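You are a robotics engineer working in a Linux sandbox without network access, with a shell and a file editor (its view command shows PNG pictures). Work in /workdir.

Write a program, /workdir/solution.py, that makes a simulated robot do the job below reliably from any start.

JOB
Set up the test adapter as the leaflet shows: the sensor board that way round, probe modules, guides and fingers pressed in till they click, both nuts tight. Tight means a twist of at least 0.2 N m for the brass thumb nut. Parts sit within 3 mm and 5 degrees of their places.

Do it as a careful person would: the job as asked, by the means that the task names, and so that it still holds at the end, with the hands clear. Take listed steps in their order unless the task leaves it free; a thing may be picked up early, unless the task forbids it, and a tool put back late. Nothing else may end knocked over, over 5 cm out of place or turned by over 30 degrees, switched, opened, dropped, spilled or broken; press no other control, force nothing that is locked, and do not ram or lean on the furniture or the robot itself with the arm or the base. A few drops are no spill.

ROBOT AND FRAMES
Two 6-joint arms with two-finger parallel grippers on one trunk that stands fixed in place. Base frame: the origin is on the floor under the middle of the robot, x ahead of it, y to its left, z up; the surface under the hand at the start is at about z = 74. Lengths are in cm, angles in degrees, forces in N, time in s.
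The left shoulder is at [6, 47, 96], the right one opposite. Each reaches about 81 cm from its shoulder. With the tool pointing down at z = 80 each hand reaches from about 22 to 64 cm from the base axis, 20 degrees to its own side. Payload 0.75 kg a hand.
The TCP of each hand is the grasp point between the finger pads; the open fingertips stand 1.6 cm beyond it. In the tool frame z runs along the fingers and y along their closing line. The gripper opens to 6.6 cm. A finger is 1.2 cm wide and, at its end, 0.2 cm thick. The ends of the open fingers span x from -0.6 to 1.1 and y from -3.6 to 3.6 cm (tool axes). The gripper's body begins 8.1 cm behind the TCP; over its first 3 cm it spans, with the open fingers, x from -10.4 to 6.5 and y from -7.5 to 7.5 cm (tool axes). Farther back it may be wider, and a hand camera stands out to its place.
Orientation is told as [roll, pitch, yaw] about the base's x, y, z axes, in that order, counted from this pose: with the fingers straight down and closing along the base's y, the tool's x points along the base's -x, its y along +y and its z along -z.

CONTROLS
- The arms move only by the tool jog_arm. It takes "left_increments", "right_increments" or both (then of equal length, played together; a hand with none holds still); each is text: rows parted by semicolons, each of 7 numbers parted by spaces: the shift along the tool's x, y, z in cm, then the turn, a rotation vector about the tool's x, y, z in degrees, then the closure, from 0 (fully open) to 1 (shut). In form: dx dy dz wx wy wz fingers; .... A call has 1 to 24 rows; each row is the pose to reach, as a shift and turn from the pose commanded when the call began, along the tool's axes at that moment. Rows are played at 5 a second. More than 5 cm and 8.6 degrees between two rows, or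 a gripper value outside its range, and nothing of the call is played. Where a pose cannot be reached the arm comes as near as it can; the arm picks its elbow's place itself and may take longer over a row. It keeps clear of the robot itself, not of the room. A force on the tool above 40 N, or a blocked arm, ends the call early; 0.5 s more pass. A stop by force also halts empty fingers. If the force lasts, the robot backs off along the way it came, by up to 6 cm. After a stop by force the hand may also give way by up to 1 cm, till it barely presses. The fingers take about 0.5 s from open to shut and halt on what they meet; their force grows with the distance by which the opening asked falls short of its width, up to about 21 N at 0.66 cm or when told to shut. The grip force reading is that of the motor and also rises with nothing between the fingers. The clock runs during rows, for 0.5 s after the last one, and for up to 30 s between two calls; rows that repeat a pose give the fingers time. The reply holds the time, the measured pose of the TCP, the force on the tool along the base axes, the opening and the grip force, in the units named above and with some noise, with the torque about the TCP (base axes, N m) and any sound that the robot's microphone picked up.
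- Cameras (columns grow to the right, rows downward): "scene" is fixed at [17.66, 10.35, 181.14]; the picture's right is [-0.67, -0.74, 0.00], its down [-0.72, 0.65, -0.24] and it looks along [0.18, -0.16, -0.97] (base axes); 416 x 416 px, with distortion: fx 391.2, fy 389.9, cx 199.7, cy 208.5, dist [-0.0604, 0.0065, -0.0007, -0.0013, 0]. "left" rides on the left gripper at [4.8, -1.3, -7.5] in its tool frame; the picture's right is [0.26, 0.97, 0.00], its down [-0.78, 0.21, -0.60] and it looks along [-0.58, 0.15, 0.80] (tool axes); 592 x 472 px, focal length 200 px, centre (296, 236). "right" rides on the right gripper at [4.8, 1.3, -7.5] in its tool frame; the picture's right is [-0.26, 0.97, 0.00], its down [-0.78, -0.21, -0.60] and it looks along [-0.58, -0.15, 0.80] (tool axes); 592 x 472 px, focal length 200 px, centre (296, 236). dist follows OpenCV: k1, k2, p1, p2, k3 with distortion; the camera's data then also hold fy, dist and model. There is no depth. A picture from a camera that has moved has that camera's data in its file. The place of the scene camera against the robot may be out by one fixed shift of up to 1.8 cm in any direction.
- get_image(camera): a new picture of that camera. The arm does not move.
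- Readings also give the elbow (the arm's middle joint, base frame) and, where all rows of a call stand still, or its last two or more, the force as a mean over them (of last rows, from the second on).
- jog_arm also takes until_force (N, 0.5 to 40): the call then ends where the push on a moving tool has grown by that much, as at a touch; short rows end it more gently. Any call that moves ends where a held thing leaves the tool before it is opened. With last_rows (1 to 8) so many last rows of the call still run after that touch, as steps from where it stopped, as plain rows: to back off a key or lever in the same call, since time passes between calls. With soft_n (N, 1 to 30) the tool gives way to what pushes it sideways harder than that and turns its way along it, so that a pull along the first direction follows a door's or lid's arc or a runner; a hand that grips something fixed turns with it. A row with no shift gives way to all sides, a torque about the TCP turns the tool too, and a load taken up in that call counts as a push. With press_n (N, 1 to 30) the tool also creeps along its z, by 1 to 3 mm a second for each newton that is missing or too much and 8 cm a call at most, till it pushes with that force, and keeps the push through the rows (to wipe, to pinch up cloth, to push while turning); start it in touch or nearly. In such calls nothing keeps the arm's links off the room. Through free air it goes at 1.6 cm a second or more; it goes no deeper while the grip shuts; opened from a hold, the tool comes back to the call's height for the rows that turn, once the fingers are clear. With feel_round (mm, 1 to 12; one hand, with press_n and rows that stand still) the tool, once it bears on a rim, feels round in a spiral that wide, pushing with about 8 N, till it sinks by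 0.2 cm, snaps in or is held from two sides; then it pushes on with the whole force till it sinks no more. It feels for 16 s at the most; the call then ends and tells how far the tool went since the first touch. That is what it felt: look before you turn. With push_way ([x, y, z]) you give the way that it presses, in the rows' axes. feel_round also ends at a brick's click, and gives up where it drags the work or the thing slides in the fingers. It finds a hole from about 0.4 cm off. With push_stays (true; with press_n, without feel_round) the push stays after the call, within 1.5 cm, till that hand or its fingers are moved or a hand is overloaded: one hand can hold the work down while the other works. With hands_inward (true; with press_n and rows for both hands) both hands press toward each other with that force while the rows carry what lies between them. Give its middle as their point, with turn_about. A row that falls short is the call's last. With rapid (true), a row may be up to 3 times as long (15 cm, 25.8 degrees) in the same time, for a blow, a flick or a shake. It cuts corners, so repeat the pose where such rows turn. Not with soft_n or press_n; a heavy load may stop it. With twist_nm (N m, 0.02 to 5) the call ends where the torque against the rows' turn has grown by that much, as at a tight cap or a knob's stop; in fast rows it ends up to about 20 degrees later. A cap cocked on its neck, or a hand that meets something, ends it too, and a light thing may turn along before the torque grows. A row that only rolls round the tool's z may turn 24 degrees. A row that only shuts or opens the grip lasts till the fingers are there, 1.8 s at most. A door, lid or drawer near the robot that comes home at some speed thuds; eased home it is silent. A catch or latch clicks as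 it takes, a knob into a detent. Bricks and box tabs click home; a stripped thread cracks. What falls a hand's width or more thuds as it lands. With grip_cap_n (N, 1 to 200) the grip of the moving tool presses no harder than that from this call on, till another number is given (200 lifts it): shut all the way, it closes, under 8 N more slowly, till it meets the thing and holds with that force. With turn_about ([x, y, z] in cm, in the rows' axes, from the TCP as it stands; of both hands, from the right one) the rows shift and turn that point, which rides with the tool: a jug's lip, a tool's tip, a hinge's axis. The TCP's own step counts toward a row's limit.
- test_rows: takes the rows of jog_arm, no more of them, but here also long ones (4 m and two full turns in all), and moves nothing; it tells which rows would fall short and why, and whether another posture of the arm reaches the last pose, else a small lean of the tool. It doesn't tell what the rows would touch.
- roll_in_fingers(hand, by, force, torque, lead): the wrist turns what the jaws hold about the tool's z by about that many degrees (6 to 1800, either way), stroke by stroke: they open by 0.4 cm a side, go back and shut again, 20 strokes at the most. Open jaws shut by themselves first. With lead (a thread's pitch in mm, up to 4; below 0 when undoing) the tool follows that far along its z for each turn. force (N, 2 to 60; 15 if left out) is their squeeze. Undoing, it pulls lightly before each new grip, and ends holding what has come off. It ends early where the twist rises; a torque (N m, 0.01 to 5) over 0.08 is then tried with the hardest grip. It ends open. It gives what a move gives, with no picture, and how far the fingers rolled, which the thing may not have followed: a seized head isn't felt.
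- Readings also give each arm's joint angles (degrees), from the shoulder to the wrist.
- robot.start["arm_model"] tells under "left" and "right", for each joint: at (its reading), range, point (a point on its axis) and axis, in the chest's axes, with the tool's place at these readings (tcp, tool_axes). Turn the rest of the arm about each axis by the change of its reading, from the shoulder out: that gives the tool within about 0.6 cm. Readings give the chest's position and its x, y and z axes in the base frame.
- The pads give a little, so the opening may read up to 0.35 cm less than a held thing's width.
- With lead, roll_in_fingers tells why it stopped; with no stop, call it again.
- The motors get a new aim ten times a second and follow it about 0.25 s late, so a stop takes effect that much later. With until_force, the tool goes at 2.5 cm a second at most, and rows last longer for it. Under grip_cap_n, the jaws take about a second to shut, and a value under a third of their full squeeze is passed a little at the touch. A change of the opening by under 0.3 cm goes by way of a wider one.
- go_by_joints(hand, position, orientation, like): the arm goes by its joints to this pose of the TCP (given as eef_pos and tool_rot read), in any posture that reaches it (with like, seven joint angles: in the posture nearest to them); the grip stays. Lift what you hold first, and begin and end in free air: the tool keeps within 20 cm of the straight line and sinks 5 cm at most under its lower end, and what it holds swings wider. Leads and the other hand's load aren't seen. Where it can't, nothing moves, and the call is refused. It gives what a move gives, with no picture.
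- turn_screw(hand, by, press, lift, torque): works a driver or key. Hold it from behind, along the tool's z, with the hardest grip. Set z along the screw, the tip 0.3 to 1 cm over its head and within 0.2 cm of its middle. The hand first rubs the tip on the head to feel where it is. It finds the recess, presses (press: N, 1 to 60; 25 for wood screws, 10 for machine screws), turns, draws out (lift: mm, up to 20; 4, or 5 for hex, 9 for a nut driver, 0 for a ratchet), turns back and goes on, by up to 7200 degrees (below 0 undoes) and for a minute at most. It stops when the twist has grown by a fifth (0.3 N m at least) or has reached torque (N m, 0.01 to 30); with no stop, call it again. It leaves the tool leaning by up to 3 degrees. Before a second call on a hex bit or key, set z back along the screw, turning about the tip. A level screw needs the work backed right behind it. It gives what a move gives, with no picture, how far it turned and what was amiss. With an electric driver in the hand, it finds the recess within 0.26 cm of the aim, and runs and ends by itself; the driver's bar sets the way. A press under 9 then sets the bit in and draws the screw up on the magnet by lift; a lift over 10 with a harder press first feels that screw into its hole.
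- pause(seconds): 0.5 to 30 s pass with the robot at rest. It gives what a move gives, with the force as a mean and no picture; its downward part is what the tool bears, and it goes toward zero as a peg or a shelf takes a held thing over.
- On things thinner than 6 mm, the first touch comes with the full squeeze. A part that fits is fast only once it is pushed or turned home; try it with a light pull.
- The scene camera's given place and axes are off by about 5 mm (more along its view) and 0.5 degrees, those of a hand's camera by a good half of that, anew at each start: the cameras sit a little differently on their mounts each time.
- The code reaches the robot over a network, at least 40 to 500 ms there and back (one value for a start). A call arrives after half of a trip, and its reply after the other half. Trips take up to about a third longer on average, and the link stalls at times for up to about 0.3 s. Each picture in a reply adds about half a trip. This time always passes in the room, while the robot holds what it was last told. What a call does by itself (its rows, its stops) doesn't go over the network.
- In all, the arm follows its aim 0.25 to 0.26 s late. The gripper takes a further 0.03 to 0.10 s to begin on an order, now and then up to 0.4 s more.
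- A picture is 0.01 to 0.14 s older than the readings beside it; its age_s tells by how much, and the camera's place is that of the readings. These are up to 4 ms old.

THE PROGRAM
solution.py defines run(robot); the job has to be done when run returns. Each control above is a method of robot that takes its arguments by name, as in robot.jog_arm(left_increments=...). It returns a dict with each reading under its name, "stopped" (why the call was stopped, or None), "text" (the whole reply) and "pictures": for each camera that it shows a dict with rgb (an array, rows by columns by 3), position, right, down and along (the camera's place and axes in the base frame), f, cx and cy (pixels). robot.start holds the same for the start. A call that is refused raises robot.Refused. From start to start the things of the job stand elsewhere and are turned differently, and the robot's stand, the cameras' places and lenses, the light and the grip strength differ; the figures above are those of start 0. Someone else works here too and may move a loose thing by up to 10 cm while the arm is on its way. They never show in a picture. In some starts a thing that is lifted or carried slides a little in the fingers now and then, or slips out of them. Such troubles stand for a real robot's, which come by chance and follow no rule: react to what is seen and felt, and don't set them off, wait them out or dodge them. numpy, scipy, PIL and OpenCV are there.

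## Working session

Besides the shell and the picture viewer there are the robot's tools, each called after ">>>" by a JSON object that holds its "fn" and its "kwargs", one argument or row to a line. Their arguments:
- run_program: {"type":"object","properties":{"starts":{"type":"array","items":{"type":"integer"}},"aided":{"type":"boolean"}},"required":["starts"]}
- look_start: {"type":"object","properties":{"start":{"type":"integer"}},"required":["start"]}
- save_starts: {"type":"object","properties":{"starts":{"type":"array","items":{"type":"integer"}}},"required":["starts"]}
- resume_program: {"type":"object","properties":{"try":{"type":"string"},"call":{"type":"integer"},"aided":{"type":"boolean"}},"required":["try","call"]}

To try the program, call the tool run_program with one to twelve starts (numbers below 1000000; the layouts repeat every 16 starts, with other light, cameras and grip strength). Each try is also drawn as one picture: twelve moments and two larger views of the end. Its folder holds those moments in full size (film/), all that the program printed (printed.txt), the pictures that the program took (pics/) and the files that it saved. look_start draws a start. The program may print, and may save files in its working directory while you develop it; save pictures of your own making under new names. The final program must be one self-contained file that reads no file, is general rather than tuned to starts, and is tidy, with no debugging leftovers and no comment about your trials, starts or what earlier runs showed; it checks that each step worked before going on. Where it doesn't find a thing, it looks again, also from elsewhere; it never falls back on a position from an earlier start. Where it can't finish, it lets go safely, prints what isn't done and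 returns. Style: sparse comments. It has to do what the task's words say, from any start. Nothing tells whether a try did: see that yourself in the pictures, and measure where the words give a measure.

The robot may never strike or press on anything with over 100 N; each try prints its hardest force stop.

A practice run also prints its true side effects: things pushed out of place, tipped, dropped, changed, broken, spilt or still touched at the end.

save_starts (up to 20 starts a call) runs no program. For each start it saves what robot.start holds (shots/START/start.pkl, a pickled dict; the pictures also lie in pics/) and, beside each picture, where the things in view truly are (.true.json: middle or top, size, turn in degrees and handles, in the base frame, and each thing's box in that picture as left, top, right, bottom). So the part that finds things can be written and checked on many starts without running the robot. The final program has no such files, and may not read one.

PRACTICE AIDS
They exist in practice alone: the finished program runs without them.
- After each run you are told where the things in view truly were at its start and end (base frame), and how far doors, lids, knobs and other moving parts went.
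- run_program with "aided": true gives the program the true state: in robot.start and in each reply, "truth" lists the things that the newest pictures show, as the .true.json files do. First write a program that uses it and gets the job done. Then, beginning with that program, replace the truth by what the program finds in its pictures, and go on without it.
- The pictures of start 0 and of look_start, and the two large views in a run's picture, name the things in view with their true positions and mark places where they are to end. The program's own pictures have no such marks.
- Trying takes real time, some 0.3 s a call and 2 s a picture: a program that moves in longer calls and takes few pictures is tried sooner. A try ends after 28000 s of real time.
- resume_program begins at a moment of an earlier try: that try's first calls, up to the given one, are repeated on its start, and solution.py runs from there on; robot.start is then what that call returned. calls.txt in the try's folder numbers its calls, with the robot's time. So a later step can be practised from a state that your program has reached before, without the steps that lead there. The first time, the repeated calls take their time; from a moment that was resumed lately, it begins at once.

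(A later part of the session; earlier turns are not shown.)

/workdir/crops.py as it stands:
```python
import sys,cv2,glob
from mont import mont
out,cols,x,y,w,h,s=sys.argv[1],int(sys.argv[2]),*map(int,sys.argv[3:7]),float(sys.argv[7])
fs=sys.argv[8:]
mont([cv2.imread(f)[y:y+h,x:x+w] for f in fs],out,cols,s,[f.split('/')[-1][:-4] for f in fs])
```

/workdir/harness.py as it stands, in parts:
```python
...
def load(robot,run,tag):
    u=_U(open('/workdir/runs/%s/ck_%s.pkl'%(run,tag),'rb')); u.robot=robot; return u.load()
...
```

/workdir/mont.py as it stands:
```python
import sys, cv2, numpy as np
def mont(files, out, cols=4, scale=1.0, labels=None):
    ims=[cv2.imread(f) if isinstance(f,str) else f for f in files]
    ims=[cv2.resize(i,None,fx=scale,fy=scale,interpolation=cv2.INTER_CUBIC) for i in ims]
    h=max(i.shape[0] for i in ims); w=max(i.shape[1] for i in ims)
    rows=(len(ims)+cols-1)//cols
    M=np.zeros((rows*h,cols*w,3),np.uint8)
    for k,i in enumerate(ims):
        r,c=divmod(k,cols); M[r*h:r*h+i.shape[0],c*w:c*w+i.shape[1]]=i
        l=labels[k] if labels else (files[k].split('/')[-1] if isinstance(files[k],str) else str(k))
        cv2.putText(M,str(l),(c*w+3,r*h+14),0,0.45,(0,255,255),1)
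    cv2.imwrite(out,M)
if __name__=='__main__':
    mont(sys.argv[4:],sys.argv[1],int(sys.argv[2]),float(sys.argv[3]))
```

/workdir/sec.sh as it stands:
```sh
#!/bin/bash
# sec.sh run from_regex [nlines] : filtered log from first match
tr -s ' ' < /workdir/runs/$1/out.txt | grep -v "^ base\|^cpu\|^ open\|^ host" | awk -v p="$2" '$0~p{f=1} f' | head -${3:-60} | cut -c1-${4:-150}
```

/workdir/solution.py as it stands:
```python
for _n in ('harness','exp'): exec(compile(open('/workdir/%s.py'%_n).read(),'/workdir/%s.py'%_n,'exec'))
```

```bash
cd /workdir && for s in 040_start12 041_start{10,11,14,8}; do ./sec.sh $s "===== sensor" 22 150 | awk '/^CHECK/{exit} /held|hover|land|push|seen|lower|examine|release|<</'; echo; done;  python3 crops.py v/b.png 3 330 40 560 460 1.05 runs/041_start2/s/079*.jpg runs/041_start2/s/080*.jpg runs/041_start2/s/081*.jpg
```

```text
 hover [ 0.1 -0.06 2. ] slant -0.04 4.1
 held 0.77 0.77 n 132 [-0. -0.01 -0.14 0.09 0.48 0.04] 3.68 #78
 held 0.79 0.80 n 136 [ 0. -0.01 -0.12 0.26 0.27 0.28] 3.68 #79
 hover [-0.18 0.13 0.08] slant 0.07 4.0
 hover [ 0.01 -0.02 0.76] slant 0.07 2.8
land (0, 0) [ 0.1 -0.03 -0.61] 2.9 [-0.35 -0.14 -0.07]
 held 0.72 0.74 n 116 [ 0.02 -0.01 -0.14 0.31 -0.04 0.31] 3.68 #80
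 seen [ 0.02 0.01 -0.63] lean 0.7
 lower 0.00 [-0.05 0.07 0.01 0.02 0.07 0.04] [-5.8, 5.8, 4.5]
 release 5.24 5.16 [-0.02 0.02 -0.14 0.02 0.12 0.09]
examine ['0.78', '0.79', '0.79'] 70 tint 0.40 [-0. 0.02 -0.01 0.45 -0.78 -0.03] [] #81

 hover [ 0.04 -0.04 1.83] slant -0.04 3.0
 held 0.64 0.64 n 103 [-0.28 -0.01 -0.06 1.08 -2.01 1.27] 3.7 #86
 held 0.53 0.53 n 83 [-0.33 -0.01 -0.01 -0.01 -1.48 -0.01] 3.7 #87
 hover [0. 0.12 0.53] slant 0.07 2.4
 hover [0.03 0.03 0.63] slant 0.07 2.1
land (0, 0) [ 0.07 0.1 -0.65] 3.0 [-0.16 -0.09 0.3 ]
 held 0.56 0.56 n 82 [-0.31 0. -0.06 -0.41 -1.11 -0.3 ] 3.7 #88
 seen [ 0.01 0.16 -0.67] lean 0.3
 lower 0.00 [-0.07 0.06 0.08 0.06 0.2 0.33] [-5.8, 5.8, 4.0]
 release 4.34 4.39 [ 0.05 0.04 -0.17 0.17 -0.1 -0.56]
examine ['0.71', '0.71', '0.71'] 61 tint 0.31 [ 0. -0.02 -0.03 0.4 -0.81 0.24] [] #89

 hover [0.08 0. 2.08] slant -0.04 4.1
 held 0.76 0.76 n 126 [-0.09 -0.01 -0.11 0.25 -0.32 0.11] 3.69 #93
 held 0.76 0.76 n 125 [-0.08 -0.01 -0.09 0.29 0.23 0.06] 3.69 #94
 hover [-0.02 -0.06 0.69] slant 0.08 2.7
 hover [ 0.1 -0.06 0.72] slant 0.08 3.0
 hover [ 0.15 -0.01 0.55] slant 0.08 1.8
 hover [-0.01 -0.17 0.79] slant 0.08 2.0
land (0, 0) [ 0.03 -0.02 -0.52] 1.9 [-0.32 -0.28 0.03]
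 held 0.72 0.72 n 113 [-0.07 -0.01 -0.1 0.39 0.19 0.14] 3.69 #95
 seen [ 0. 0.06 -0.53] lean 0.5
 lower 0.00 [-0.03 0.05 0.13 -0.14 0.06 0.05] [-10.7, 11.4, 3.2]
 release 5.24 5.21 [ 0.02 0.04 -0.05 0.28 0.28 0.16]
examine ['0.75', '0.75', '0.75'] 85 tint 0.40 [ 0.01 0.03 -0.02 0.13 -2.11 -0.07] [] #96

 hover [ 0.15 -0. 1.97] slant -0.05 3.7
 held 0.75 0.75 n 132 [ 0.07 -0.01 -0.13 0.02 0.46 0.42] 3.67 #73
 held 0.73 0.73 n 129 [ 0.08 0. -0.11 0.24 0.62 0.43] 3.67 #74
 hover [-0.08 0.06 0.61] slant 0.07 1.6
 hover [-0.01 -0.01 0.41] slant 0.07 3.6
land (0, 0) [ 0. 0.01 -0.53] 3.3 [0.06 0.17 0.14]
 held 0.70 0.70 n 116 [ 0.09 -0. -0.12 0.22 0.48 0.47] 3.67 #75
 seen [-0.05 0.03 -0.58] lean 0.0
 lower 0.00 [ 0.05 -0.02 0.2 -0.12 0. 0.03] [-4.5, 5.4, 3.2]
 release 5.24 5.21 [ 0.02 0.04 -0.17 0.24 -0.12 -0.02]
examine ['0.75', '0.76', '0.78'] 69 tint 0.39 [ 0.01 -0. -0.01 0.37 -0.68 0.13] [] #76

 hover [0.12 0.06 1.93] slant 0.19 2.9
 held 0.74 0.74 n 113 [-0.26 0.01 0.04 0.01 0.21 -0.2 ] 3.72 #81
 held 0.76 0.76 n 117 [-0.26 0.01 0.06 0.07 0.11 -0.15] 3.72 #82
 hover [-0.08 0.04 0.35] slant 0.05 3.1
 hover [-0.01 0.15 0.47] slant 0.05 1.3
 hover [0.04 0.05 0.56] slant 0.05 3.6
land (0, 0) [-0.01 0.02 -0.56] 3.1 [-0.19 0.17 0.08]
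 held 0.73 0.73 n 106 [-0.24 0. 0.04 -0.32 0.29 -0.43] 3.72 #83
 seen [-0.08 0.09 -0.6 ] lean 0.3
 lower 0.00 [0. 0.08 0.15 0.1 0.1 0.26] [-5.0, 4.4, 4.1]
 release 5.24 5.21 [-0.05 -0.06 -0.22 -0.1 0.18 -0.49]
examine ['0.79', '0.80', '0.79'] 83 tint 0.53 [ 0.02 0.03 -0.01 0.08 -1.69 -0.2 ] [] #84
```

View /workdir/v/b.png

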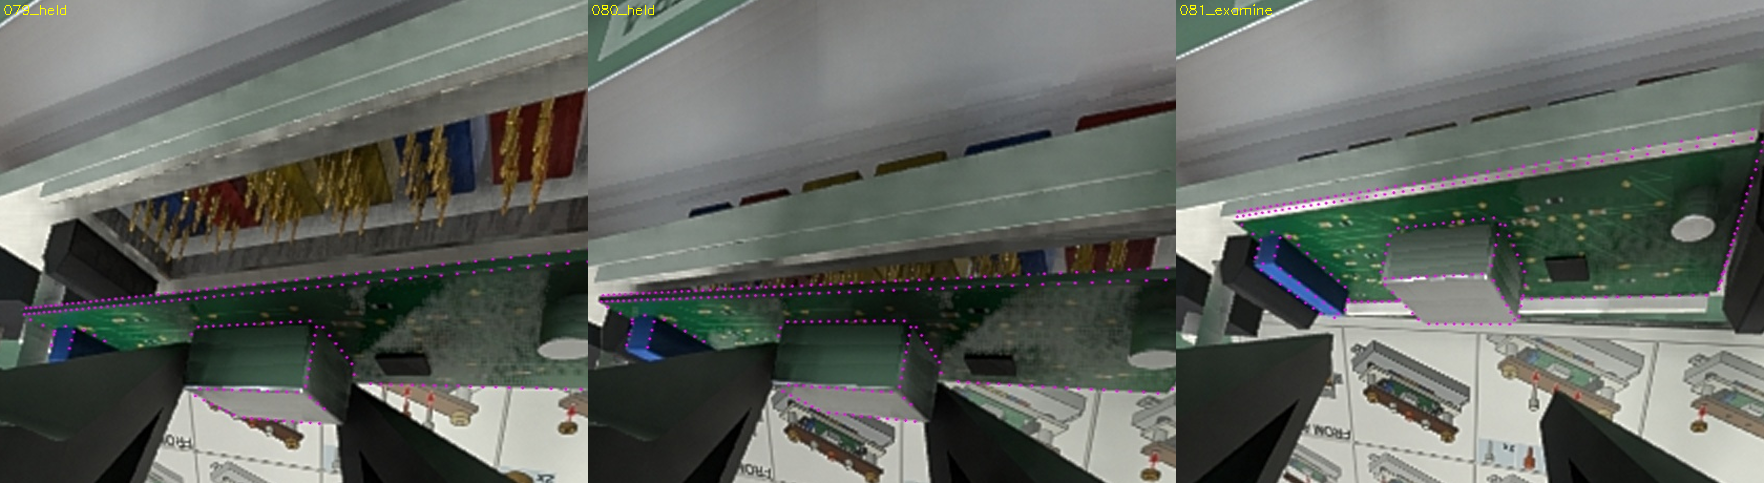

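```bash
cd /workdir && ./sec.sh 041_start8 "plan guide direct 2.[0-9]* .'left" 58 140 | grep -v "^ hover\|^go"; echo; ./sec.sh 041_start10 "===== yellow" 14 170; grep -B7 -A1 "left arm was stopped" runs/041_start{10,2}/out.txt | cut -d: -f2- | tr -s ' ' | cut -c1-330 | sed 's/runs.041_start[0-9]*.out.txt-//'
```

```text
plan guide direct 2.12 ('left', -69.6, 39)
sight guide share 0.85 n 49 tint 1.00 [-0.11 0.05 0.01 -0.01 -0.01 0.18] #67
grip 3.27 of 3.39 [-0.05 0.07 0.09] [-0.01 0.14 0.02 0.02 0.17 0.33]
 held 0.68 0.68 n 41 [-0.16 0. 0.08 0.19 -0.12 0.23] 3.27 #68
 held 0.76 0.76 n 36 [-0.17 -0. 0.09 -0.01 -1.79 -0.02] 3.27 #69
land (0, 0) [0.1 0.1 0.07] 4.1 [ 0.03 -0.04 0.47]
 push 4 0 [0.11 0.09 0.03] 8.2
 push 7 0 [0.13 0.09 0.02] 9.2
 push 6 4 [0.13 0.07 0.03] 8.9
 push 6 -4 [0.08 0.1 0.02] 10.5
 push 8 0 [0.04 0.13 0.01] 11.7
 held 0.76 0.76 n 32 [-0.14 0. 0.08 0.22 0.11 0.27] 3.27 #70
 seen [-0.01 0.28 -0.07] lean 2.2
land (0, 0) [-0.04 -0.03 -0.07] 5.1 [-0.03 -0.15 0.28]
 push 4 0 [-0.03 0.04 -0.45] 6.0
 held 0.87 0.87 n 35 [-0.15 0.01 0.08 0.44 0.16 0.54] 3.27 #71
 seen [-0.01 0.04 -0.53] lean 0.2
 bear 4 0 [ 0.06 -0.08 -0.03] [-0.5, 0.0, 5.9]
 bear 7 0 [ 0.05 -0.07 -0.06] [-5.1, 2.8, 10.3]
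 bear 10 0 [ 0.07 -0.08 -0.06] [9.3, -6.5, 13.4]
 bear 10 -5 [ 0.05 -0.06 -0.06] [0.2, -3.3, 12.4]
 bear 13 0 [ 0.07 -0.08 -0.06] [9.5, -5.4, 14.5]
 bear 13 5 [ 0.08 -0.1 -0.08] [3.3, -2.3, 17.1]
 bear 13 -4 [ 0.05 -0.07 -0.07] [6.1, -5.6, 15.7]
 bear 16 0 [ 0.06 -0.08 -0.07] [14.2, -10.8, 16.0]
 bear 16 7 [ 0.07 -0.08 -0.09] [-7.6, 4.3, 17.7]
 bear 16 -5 [ 0.05 -0.08 -0.12] [18.9, -13.8, 16.9]
 bear 20 0 [ 0.06 -0.01 -0.17] [12.8, -9.7, 20.8]
HALT the guide does not click
===== guide [0. 6.83 2.6 ] attempt 1 call 367
 << 369 jog_arm None heard: pop
 held 0.73 0.73 n 44 [-0.26 0. 0.04 0.53 -0.63 0.65] 3.27 #72
 held 0.75 0.75 n 45 [-0.27 -0. 0.03 0.1 -1.49 0.13] 3.27 #73
put [-0.01 0.01 -0.06 0.22 0.19 -0.06] [0.0, 0.4, 4.7]
 release 4.79 4.74 [-0.07 0.07 -0.23 0.13 0.23 0.09]
plan guide direct 3.03 ('left', -69.6, 39)
sight guide share 0.82 n 48 tint 1.00 [0.02 0.14 0. 0.01 0.01 0.35] #74
grip 3.28 of 3.39 [ 0.03 0.02 -0.01] [ 0.03 0.05 -0.08 0.04 -0.04 0.46]
 held 0.58 0.70 n 42 [-0.06 0. -0.08 -0.32 -5.1 -0.43] 3.28 #75
 held 0.77 0.77 n 38 [-0.08 -0. -0.09 -0.06 -2.9 -0.08] 3.28 #76
land (0, 0) [ 0.05 -0.01 -0.02] 2.8 [-0.17 -0.02 0.18]
 push 4 0 [-0.09 -0.04 -0.34] 3.5
 held 0.84 0.84 n 38 [-0.06 -0. -0.09 -0.01 -1.12 -0.01] 3.28 #77
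 seen [-0.01 0.01 -0.47] lean 1.8
 << 402 jog_arm None heard: snap

===== yellow probe module [0. 0.95 0. ] attempt 0 call 91
plan yellow probe module direct 2.76 ('right', 0, 43)
go right [ 41.39 -25.61 82.88] floor 81.0 least 1.00 wanted 0.90 18
sight yellow probe module share 0.68 n 127 tint 0.67 [-0.26 0.17 -0.04 0.11 0.03 -0.29] #25
 hover [ 0.03 -0.02 1.92] slant 0.19 3.6
grip 0.00 of 0.60 [ 0.16 -0.03 0.02] [ 0.13 -0.02 -0.02 -0.08 -0.14 0.09]
HALT the grip on the yellow probe module went wrong
===== yellow probe module [0. 0.95 0. ] attempt 1 call 99
go right [ 39.54 -28.02 87.98] floor 81.0 least 1.00 wanted 0.90 15
 cand yellow probe module 3 [ 39.79 -26.53 77.8 ] score 0.90 share 0.38 n 12
 cand yellow probe module 0 [ 39.91 -26.31 75.97] score 0.89 share 0.52 n 10
 cand yellow probe module 3 [ 39.89 -26.01 76.5 ] score 0.88 share 0.45 n 14
 cand yellow probe module 0 [ 40.04 -26.24 74.67] score 0.88 share 0.51 n 5
 cand yellow probe module 1 [ 39.27 -26.73 76.04] score 0.88 share 0.41 n 11
go left [46.58 -4.86 80.28] floor 81.0 least 1.00 wanted 0.90 28
sight nut share 0.82 n 47 tint 1.00 [-0.09 0.03 0.02 -0.01 0. 0. ] #123
 hover [0.11 0.09 1.79] slant 0.10 2.9
grip 2.33 of 2.50 [ 0.17 0.15 -0.01] [ 0.16 0.23 -0.2 0.03 -0.05 0.43]
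 held 0.91 0.91 n 39 [-0.21 -0.01 -0.12 0. -0.33 -0. ] 2.33 #124
go left [58.1 4.91 88.67] floor 81.0 least 1.27 wanted 1.00 10
 the held thing left the tool; the commanded pose is now the measured one stopped in row 11 (left hand): the held thing left the tool; the commanded pose is now the measured one
HALT the left arm was stopped on its way
===== nut [0. 9.5 6.6] attempt 1 call 668
--
go left [55.4 30.61 81.06] floor 81.0 least 1.00 wanted 0.90 12
sight bar share 0.87 n 131 tint 0.97 [-0.01 0.54 0.1 0.02 -0.01 0.41] #106
 hover [0.09 0. 1.81] slant 0.06 2.9
grip 3.56 of 3.70 [ 0.04 0.04 -0.06] [ 0.02 0.11 -0.15 0.35 -0.03 0.13]
 held 0.86 0.86 n 116 [ 0.09 -0.01 -0.26 -0.05 -0.08 0.08] 3.56 #107
go left [47.32 10.43 78.26] floor 81.0 least 2.50 wanted 1.00 24
 the held thing left the tool; the commanded pose is now the measured one stopped in row 8 (left hand): the held thing left the tool; the commanded pose is now the measured one
HALT the left arm was stopped on its way
===== bar [0. 0. 5.6] attempt 1 call 578
```

```bash
cd /workdir && python3 -c "
import json,glob
d=json.load(open(glob.glob('shots/0/pics/*scene.true.json')[0])); print(str(d)[:400])"
```

```text
{'time_s': 0.0, 'things': [{'name': 'white board carrier', 'centre': [38.7, 26.1, 75.8], 'size': [21.6, 5.6, 1.3], 'yaw': -106.0, 'tilt': 0, 'foot_top_z': [75.2, 76.4], 'box': [66, 267, 149, 314]}, {'name': 'green sensor board', 'centre': [47.1, 23.7, 76.0], 'size': [12.4, 4.6, 1.6], 'yaw': -106.0, 'tilt': 0, 'foot_top_z': [75.2, 76.8], 'box': [72, 239, 119, 274]}, {'name': 'brown bridge bar', 'ce
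```

```bash
cd /workdir && ls && wc -l src/*.py && cat exp.py && cat harness.py && cat build.py && cat ed.py && ls runs | tail -20
```

```text
aims.py
build.py
calib.py
collect.py
crops.py
dev.py
e1.py
e2.py
e3.py
e4.py
e5.py
e6.py
e7.py
ed.py
exp.py
exp_mod1.py
expbase.py
fric.pkl
harness.py
kdata.pkl
kin.py
ld.py
mod.sh
mont.py
o.sh
ortho.py
pics
probe_lib.py
refit.py
replay.py
rig0.pkl
runs
scenes.pkl
sec.sh
seen.py
shots
sm.sh
solution.py
solution_dev.py
src
src_035
src_038
src_039
src_old
start0
t1.py
t10.py
t11.py
t12.py
t13.py
t14.py
t15.py
t16.py
t17.py
t18.py
t19.py
t2.py
t20.py
t21.py
t22.py
t23.py
t24.py
t25.py
t26.py
t27.py
t28.py
t29.py
t3.py
t30.py
t31.py
t32.py
t33.py
t34.py
t35.py
t36.py
t37.py
t38.py
t39.py
t4.py
t40.py
t5.py
t6.py
t7.py
t8.py
t9.py
v
   145 src/a_geom.py
   290 src/b_vision.py
    88 src/b_wcolour.py
   340 src/c_arm.py
    83 src/d_parts.py
   271 src/e_plan.py
   284 src/f_bench.py
   246 src/g_hands.py
   330 src/h_job.py
  2077 total
ATTEMPTS=4
def run(robot): drive(robot)
import glob,pickle,time,builtins,sys,traceback,os
for _f in sorted(glob.glob('/workdir/src/*.py')): exec(compile(open(_f).read(),_f,'exec'))
np.set_printoptions(precision=2,suppress=True,linewidth=190)
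class Spy:
    def __init__(s,robot):
        s.robot=robot; s.start=robot.start; s.Refused=robot.Refused; s.n=0; s.f=open('log.pkl','wb'); s.t=robot.start.get('t',0)
        pickle.dump(('start',{},dict(robot.start)),s.f)
    def __getattr__(s,name):
        fn=getattr(s.robot,name)
        def call(**kw):
            try: r=fn(**kw)
            except s.Refused as e:
                pickle.dump((name,kw,{'refused':str(e)}),s.f); say('REFUSED',name,str(e)[:200]); raise
            s.n+=1; s.t=r.get('t',s.t); pickle.dump((name,kw,dict(r)),s.f); s.f.flush()
            extra=[l for l in r['text'].split('\n') if l and 'joints allow' not in l and 'stops so far' not in l and not l.startswith(('t:','left_','right_','chest','truth','{')) and name!='get_image']
            if extra or r['stopped']: say('   <<',s.n,name,r['stopped'],' | '.join(extra)[:260])
            return r
        return call
_out=None
def say(*a):
    global _out
    if _out is None: _out=open('out.txt','w')
    print(*a,file=_out); _out.flush()
_k=[0]
def snap(tag,view,items=(),others=()):
    loc=sys._getframe(1).f_locals
    if tag in('sight','held','examine','nut'):
        th=loc['hold'].thing if tag=='held' else loc.get('main') or loc.get('thing') or loc['nut']
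        with open('obs.log','ab') as f: pickle.dump((loc['self'].robot.n,tag,th.kind.name,view.pose.copy(),items[0][1].copy(),np.packbits(view.free),loc['self'].active.pose),f)
    im=cv2.resize(view.rgb[:,:,::-1],None,fx=2,fy=2,interpolation=cv2.INTER_CUBIC)
    for k,(shape,T) in enumerate(items):
        if not (shape.lines or shape.rings): continue
        p,t,w=visible_edges(view,shape,T,others,pitch=4)
        for u in (view.project(apply(T,p))+0.5)*2-0.5:
            cv2.circle(im,(int(round(u[0]*16)),int(round(u[1]*16))),12,[(255,0,255),(0,255,255),(0,0,255),(255,255,0)][k%4],-1,cv2.LINE_AA,4)
    os.makedirs('s',exist_ok=True); cv2.imwrite('s/%03d_%s.jpg'%(_k[0],tag),im); _k[0]+=1
    return '#%d'%(_k[0]-1)
def grasp(tip,heading,tilt,spin=0):
    R=leaning(heading,tilt,spin); return frame(np.array(tip,float)-R@TIP,R)
class _P(pickle.Pickler):
    def persistent_id(s,o): return 'robot' if isinstance(o,Spy) else None
class _U(pickle.Unpickler):
    def persistent_load(s,p): return s.robot
    def find_class(s,m,n): return globals()[n] if n in globals() and isinstance(globals()[n],type) and not m.startswith('numpy') else super().find_class(m,n)
import types
_mod=types.ModuleType('devsol'); sys.modules['devsol']=_mod
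def save(robot,tag,state):
    for k,v in list(globals().items()):
        if isinstance(v,type) and v.__module__ in ('builtins',globals().get('__name__'),'devsol') and k==v.__name__ and k not in dir(builtins): v.__module__='devsol'; setattr(_mod,k,v)
    with open('ck_%s.pkl'%tag,'wb') as f: _P(f).dump(state)
    say('CHECKPOINT',tag,'call',robot.n,'t',robot.t)
def load(robot,run,tag):
    u=_U(open('/workdir/runs/%s/ck_%s.pkl'%(run,tag),'rb')); u.robot=robot; return u.load()
def dbg(*a):
    a=[x for x in a if x is not None and x is not False]
    if a: say(*a)
def drive(robot,upto=99,resume=None,skip=()):
    """dev run: survey + seats, with a checkpoint after each"""
    robot=Spy(robot); t0=time.time()
    try:
        if resume:
            job,seats=load(robot,*resume); fresh=sum(leaflet_steps(),[])
            for s,f in zip(seats,fresh): s.__dict__.update({k:v for k,v in f.__dict__.items() if k not in('thing','filled')})
            job.__dict__.setdefault('misses',[])
            for a in job.arms: a.take(robot.start if 'left_width' in robot.start else robot.pause(seconds=.5))
        else:
            job,seats=Job(robot),sum(leaflet_steps(),[]); job.survey(); save(robot,'survey',(job,seats))
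        for k,seat in enumerate(seats[:upto]):
            if k in skip or seat.thing and seat.thing.done: continue
            job.install(seat); save(robot,'s%d'%k,(job,seats)); say('cpu %.0f wall %.0f'%(time.process_time(),time.time()-t0))
    except Halt as e: say('STOPPED',e); print('STOPPED',e)
    job.withdraw(); say('END calls',robot.n)
def _pid(s,o):
    if isinstance(o,Spy): return 'robot'
    if isinstance(o,Kind): return 'K'+o.name
    if isinstance(o,Rest):
        for k in _kinds().values():
            if o in k.rests: return 'R%d%s'%(k.rests.index(o),k.name)
def _kinds(): return {k.name:k for k in globals().values() if isinstance(k,Kind)}
_P.persistent_id=_pid
_U.persistent_load=lambda s,p: s.robot if p=='robot' else _kinds()[p[1:]] if p[0]=='K' else _kinds()[p[2:]].rests[int(p[1])]
View.__getstate__=lambda s:{k:v for k,v in s.__dict__.items() if k not in('field','tones','shades','light')}
"""python3 build.py [out]: concatenates src/*.py without dbg lines"""
import glob,sys,re
text=''.join(open(f).read() for f in sorted(glob.glob('/workdir/src/*.py')))
text=''.join(l for l in text.splitlines(True) if not l.lstrip().startswith('dbg('))
assert not re.search(r'\b(dbg|snap|say)\(',text)
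compile(text,'solution.py','exec')
open(sys.argv[1] if len(sys.argv)>1 else '/workdir/solution.py','w').write(text)
print(len(text.splitlines()),'lines')
def sub(f,a,b):
    f='/workdir/src/'+[x for x in __import__('os').listdir('/workdir/src') if x.startswith(f)][0]
    s=open(f).read(); assert s.count(a)==1,(f,s.count(a),a); open(f,'w').write(s.replace(a,b))
def cut(f,a,b,new=''):
    f='/workdir/src/'+[x for x in __import__('os').listdir('/workdir/src') if x.startswith(f)][0]
    s=open(f).read(); assert s.count(a)==1,(f,s.count(a),a); i=s.index(a); j=s.index(b,i+1) if b else len(s); open(f,'w').write(s[:i]+new+s[j:])
038_start1
038_start4
038_start6
038_start9
039_start1
039_start4
039_start6
039_start9
040_start10
040_start11
040_start12
040_start13
041_start10
041_start11
041_start13
041_start14
041_start15
041_start2
041_start7
041_start8
```

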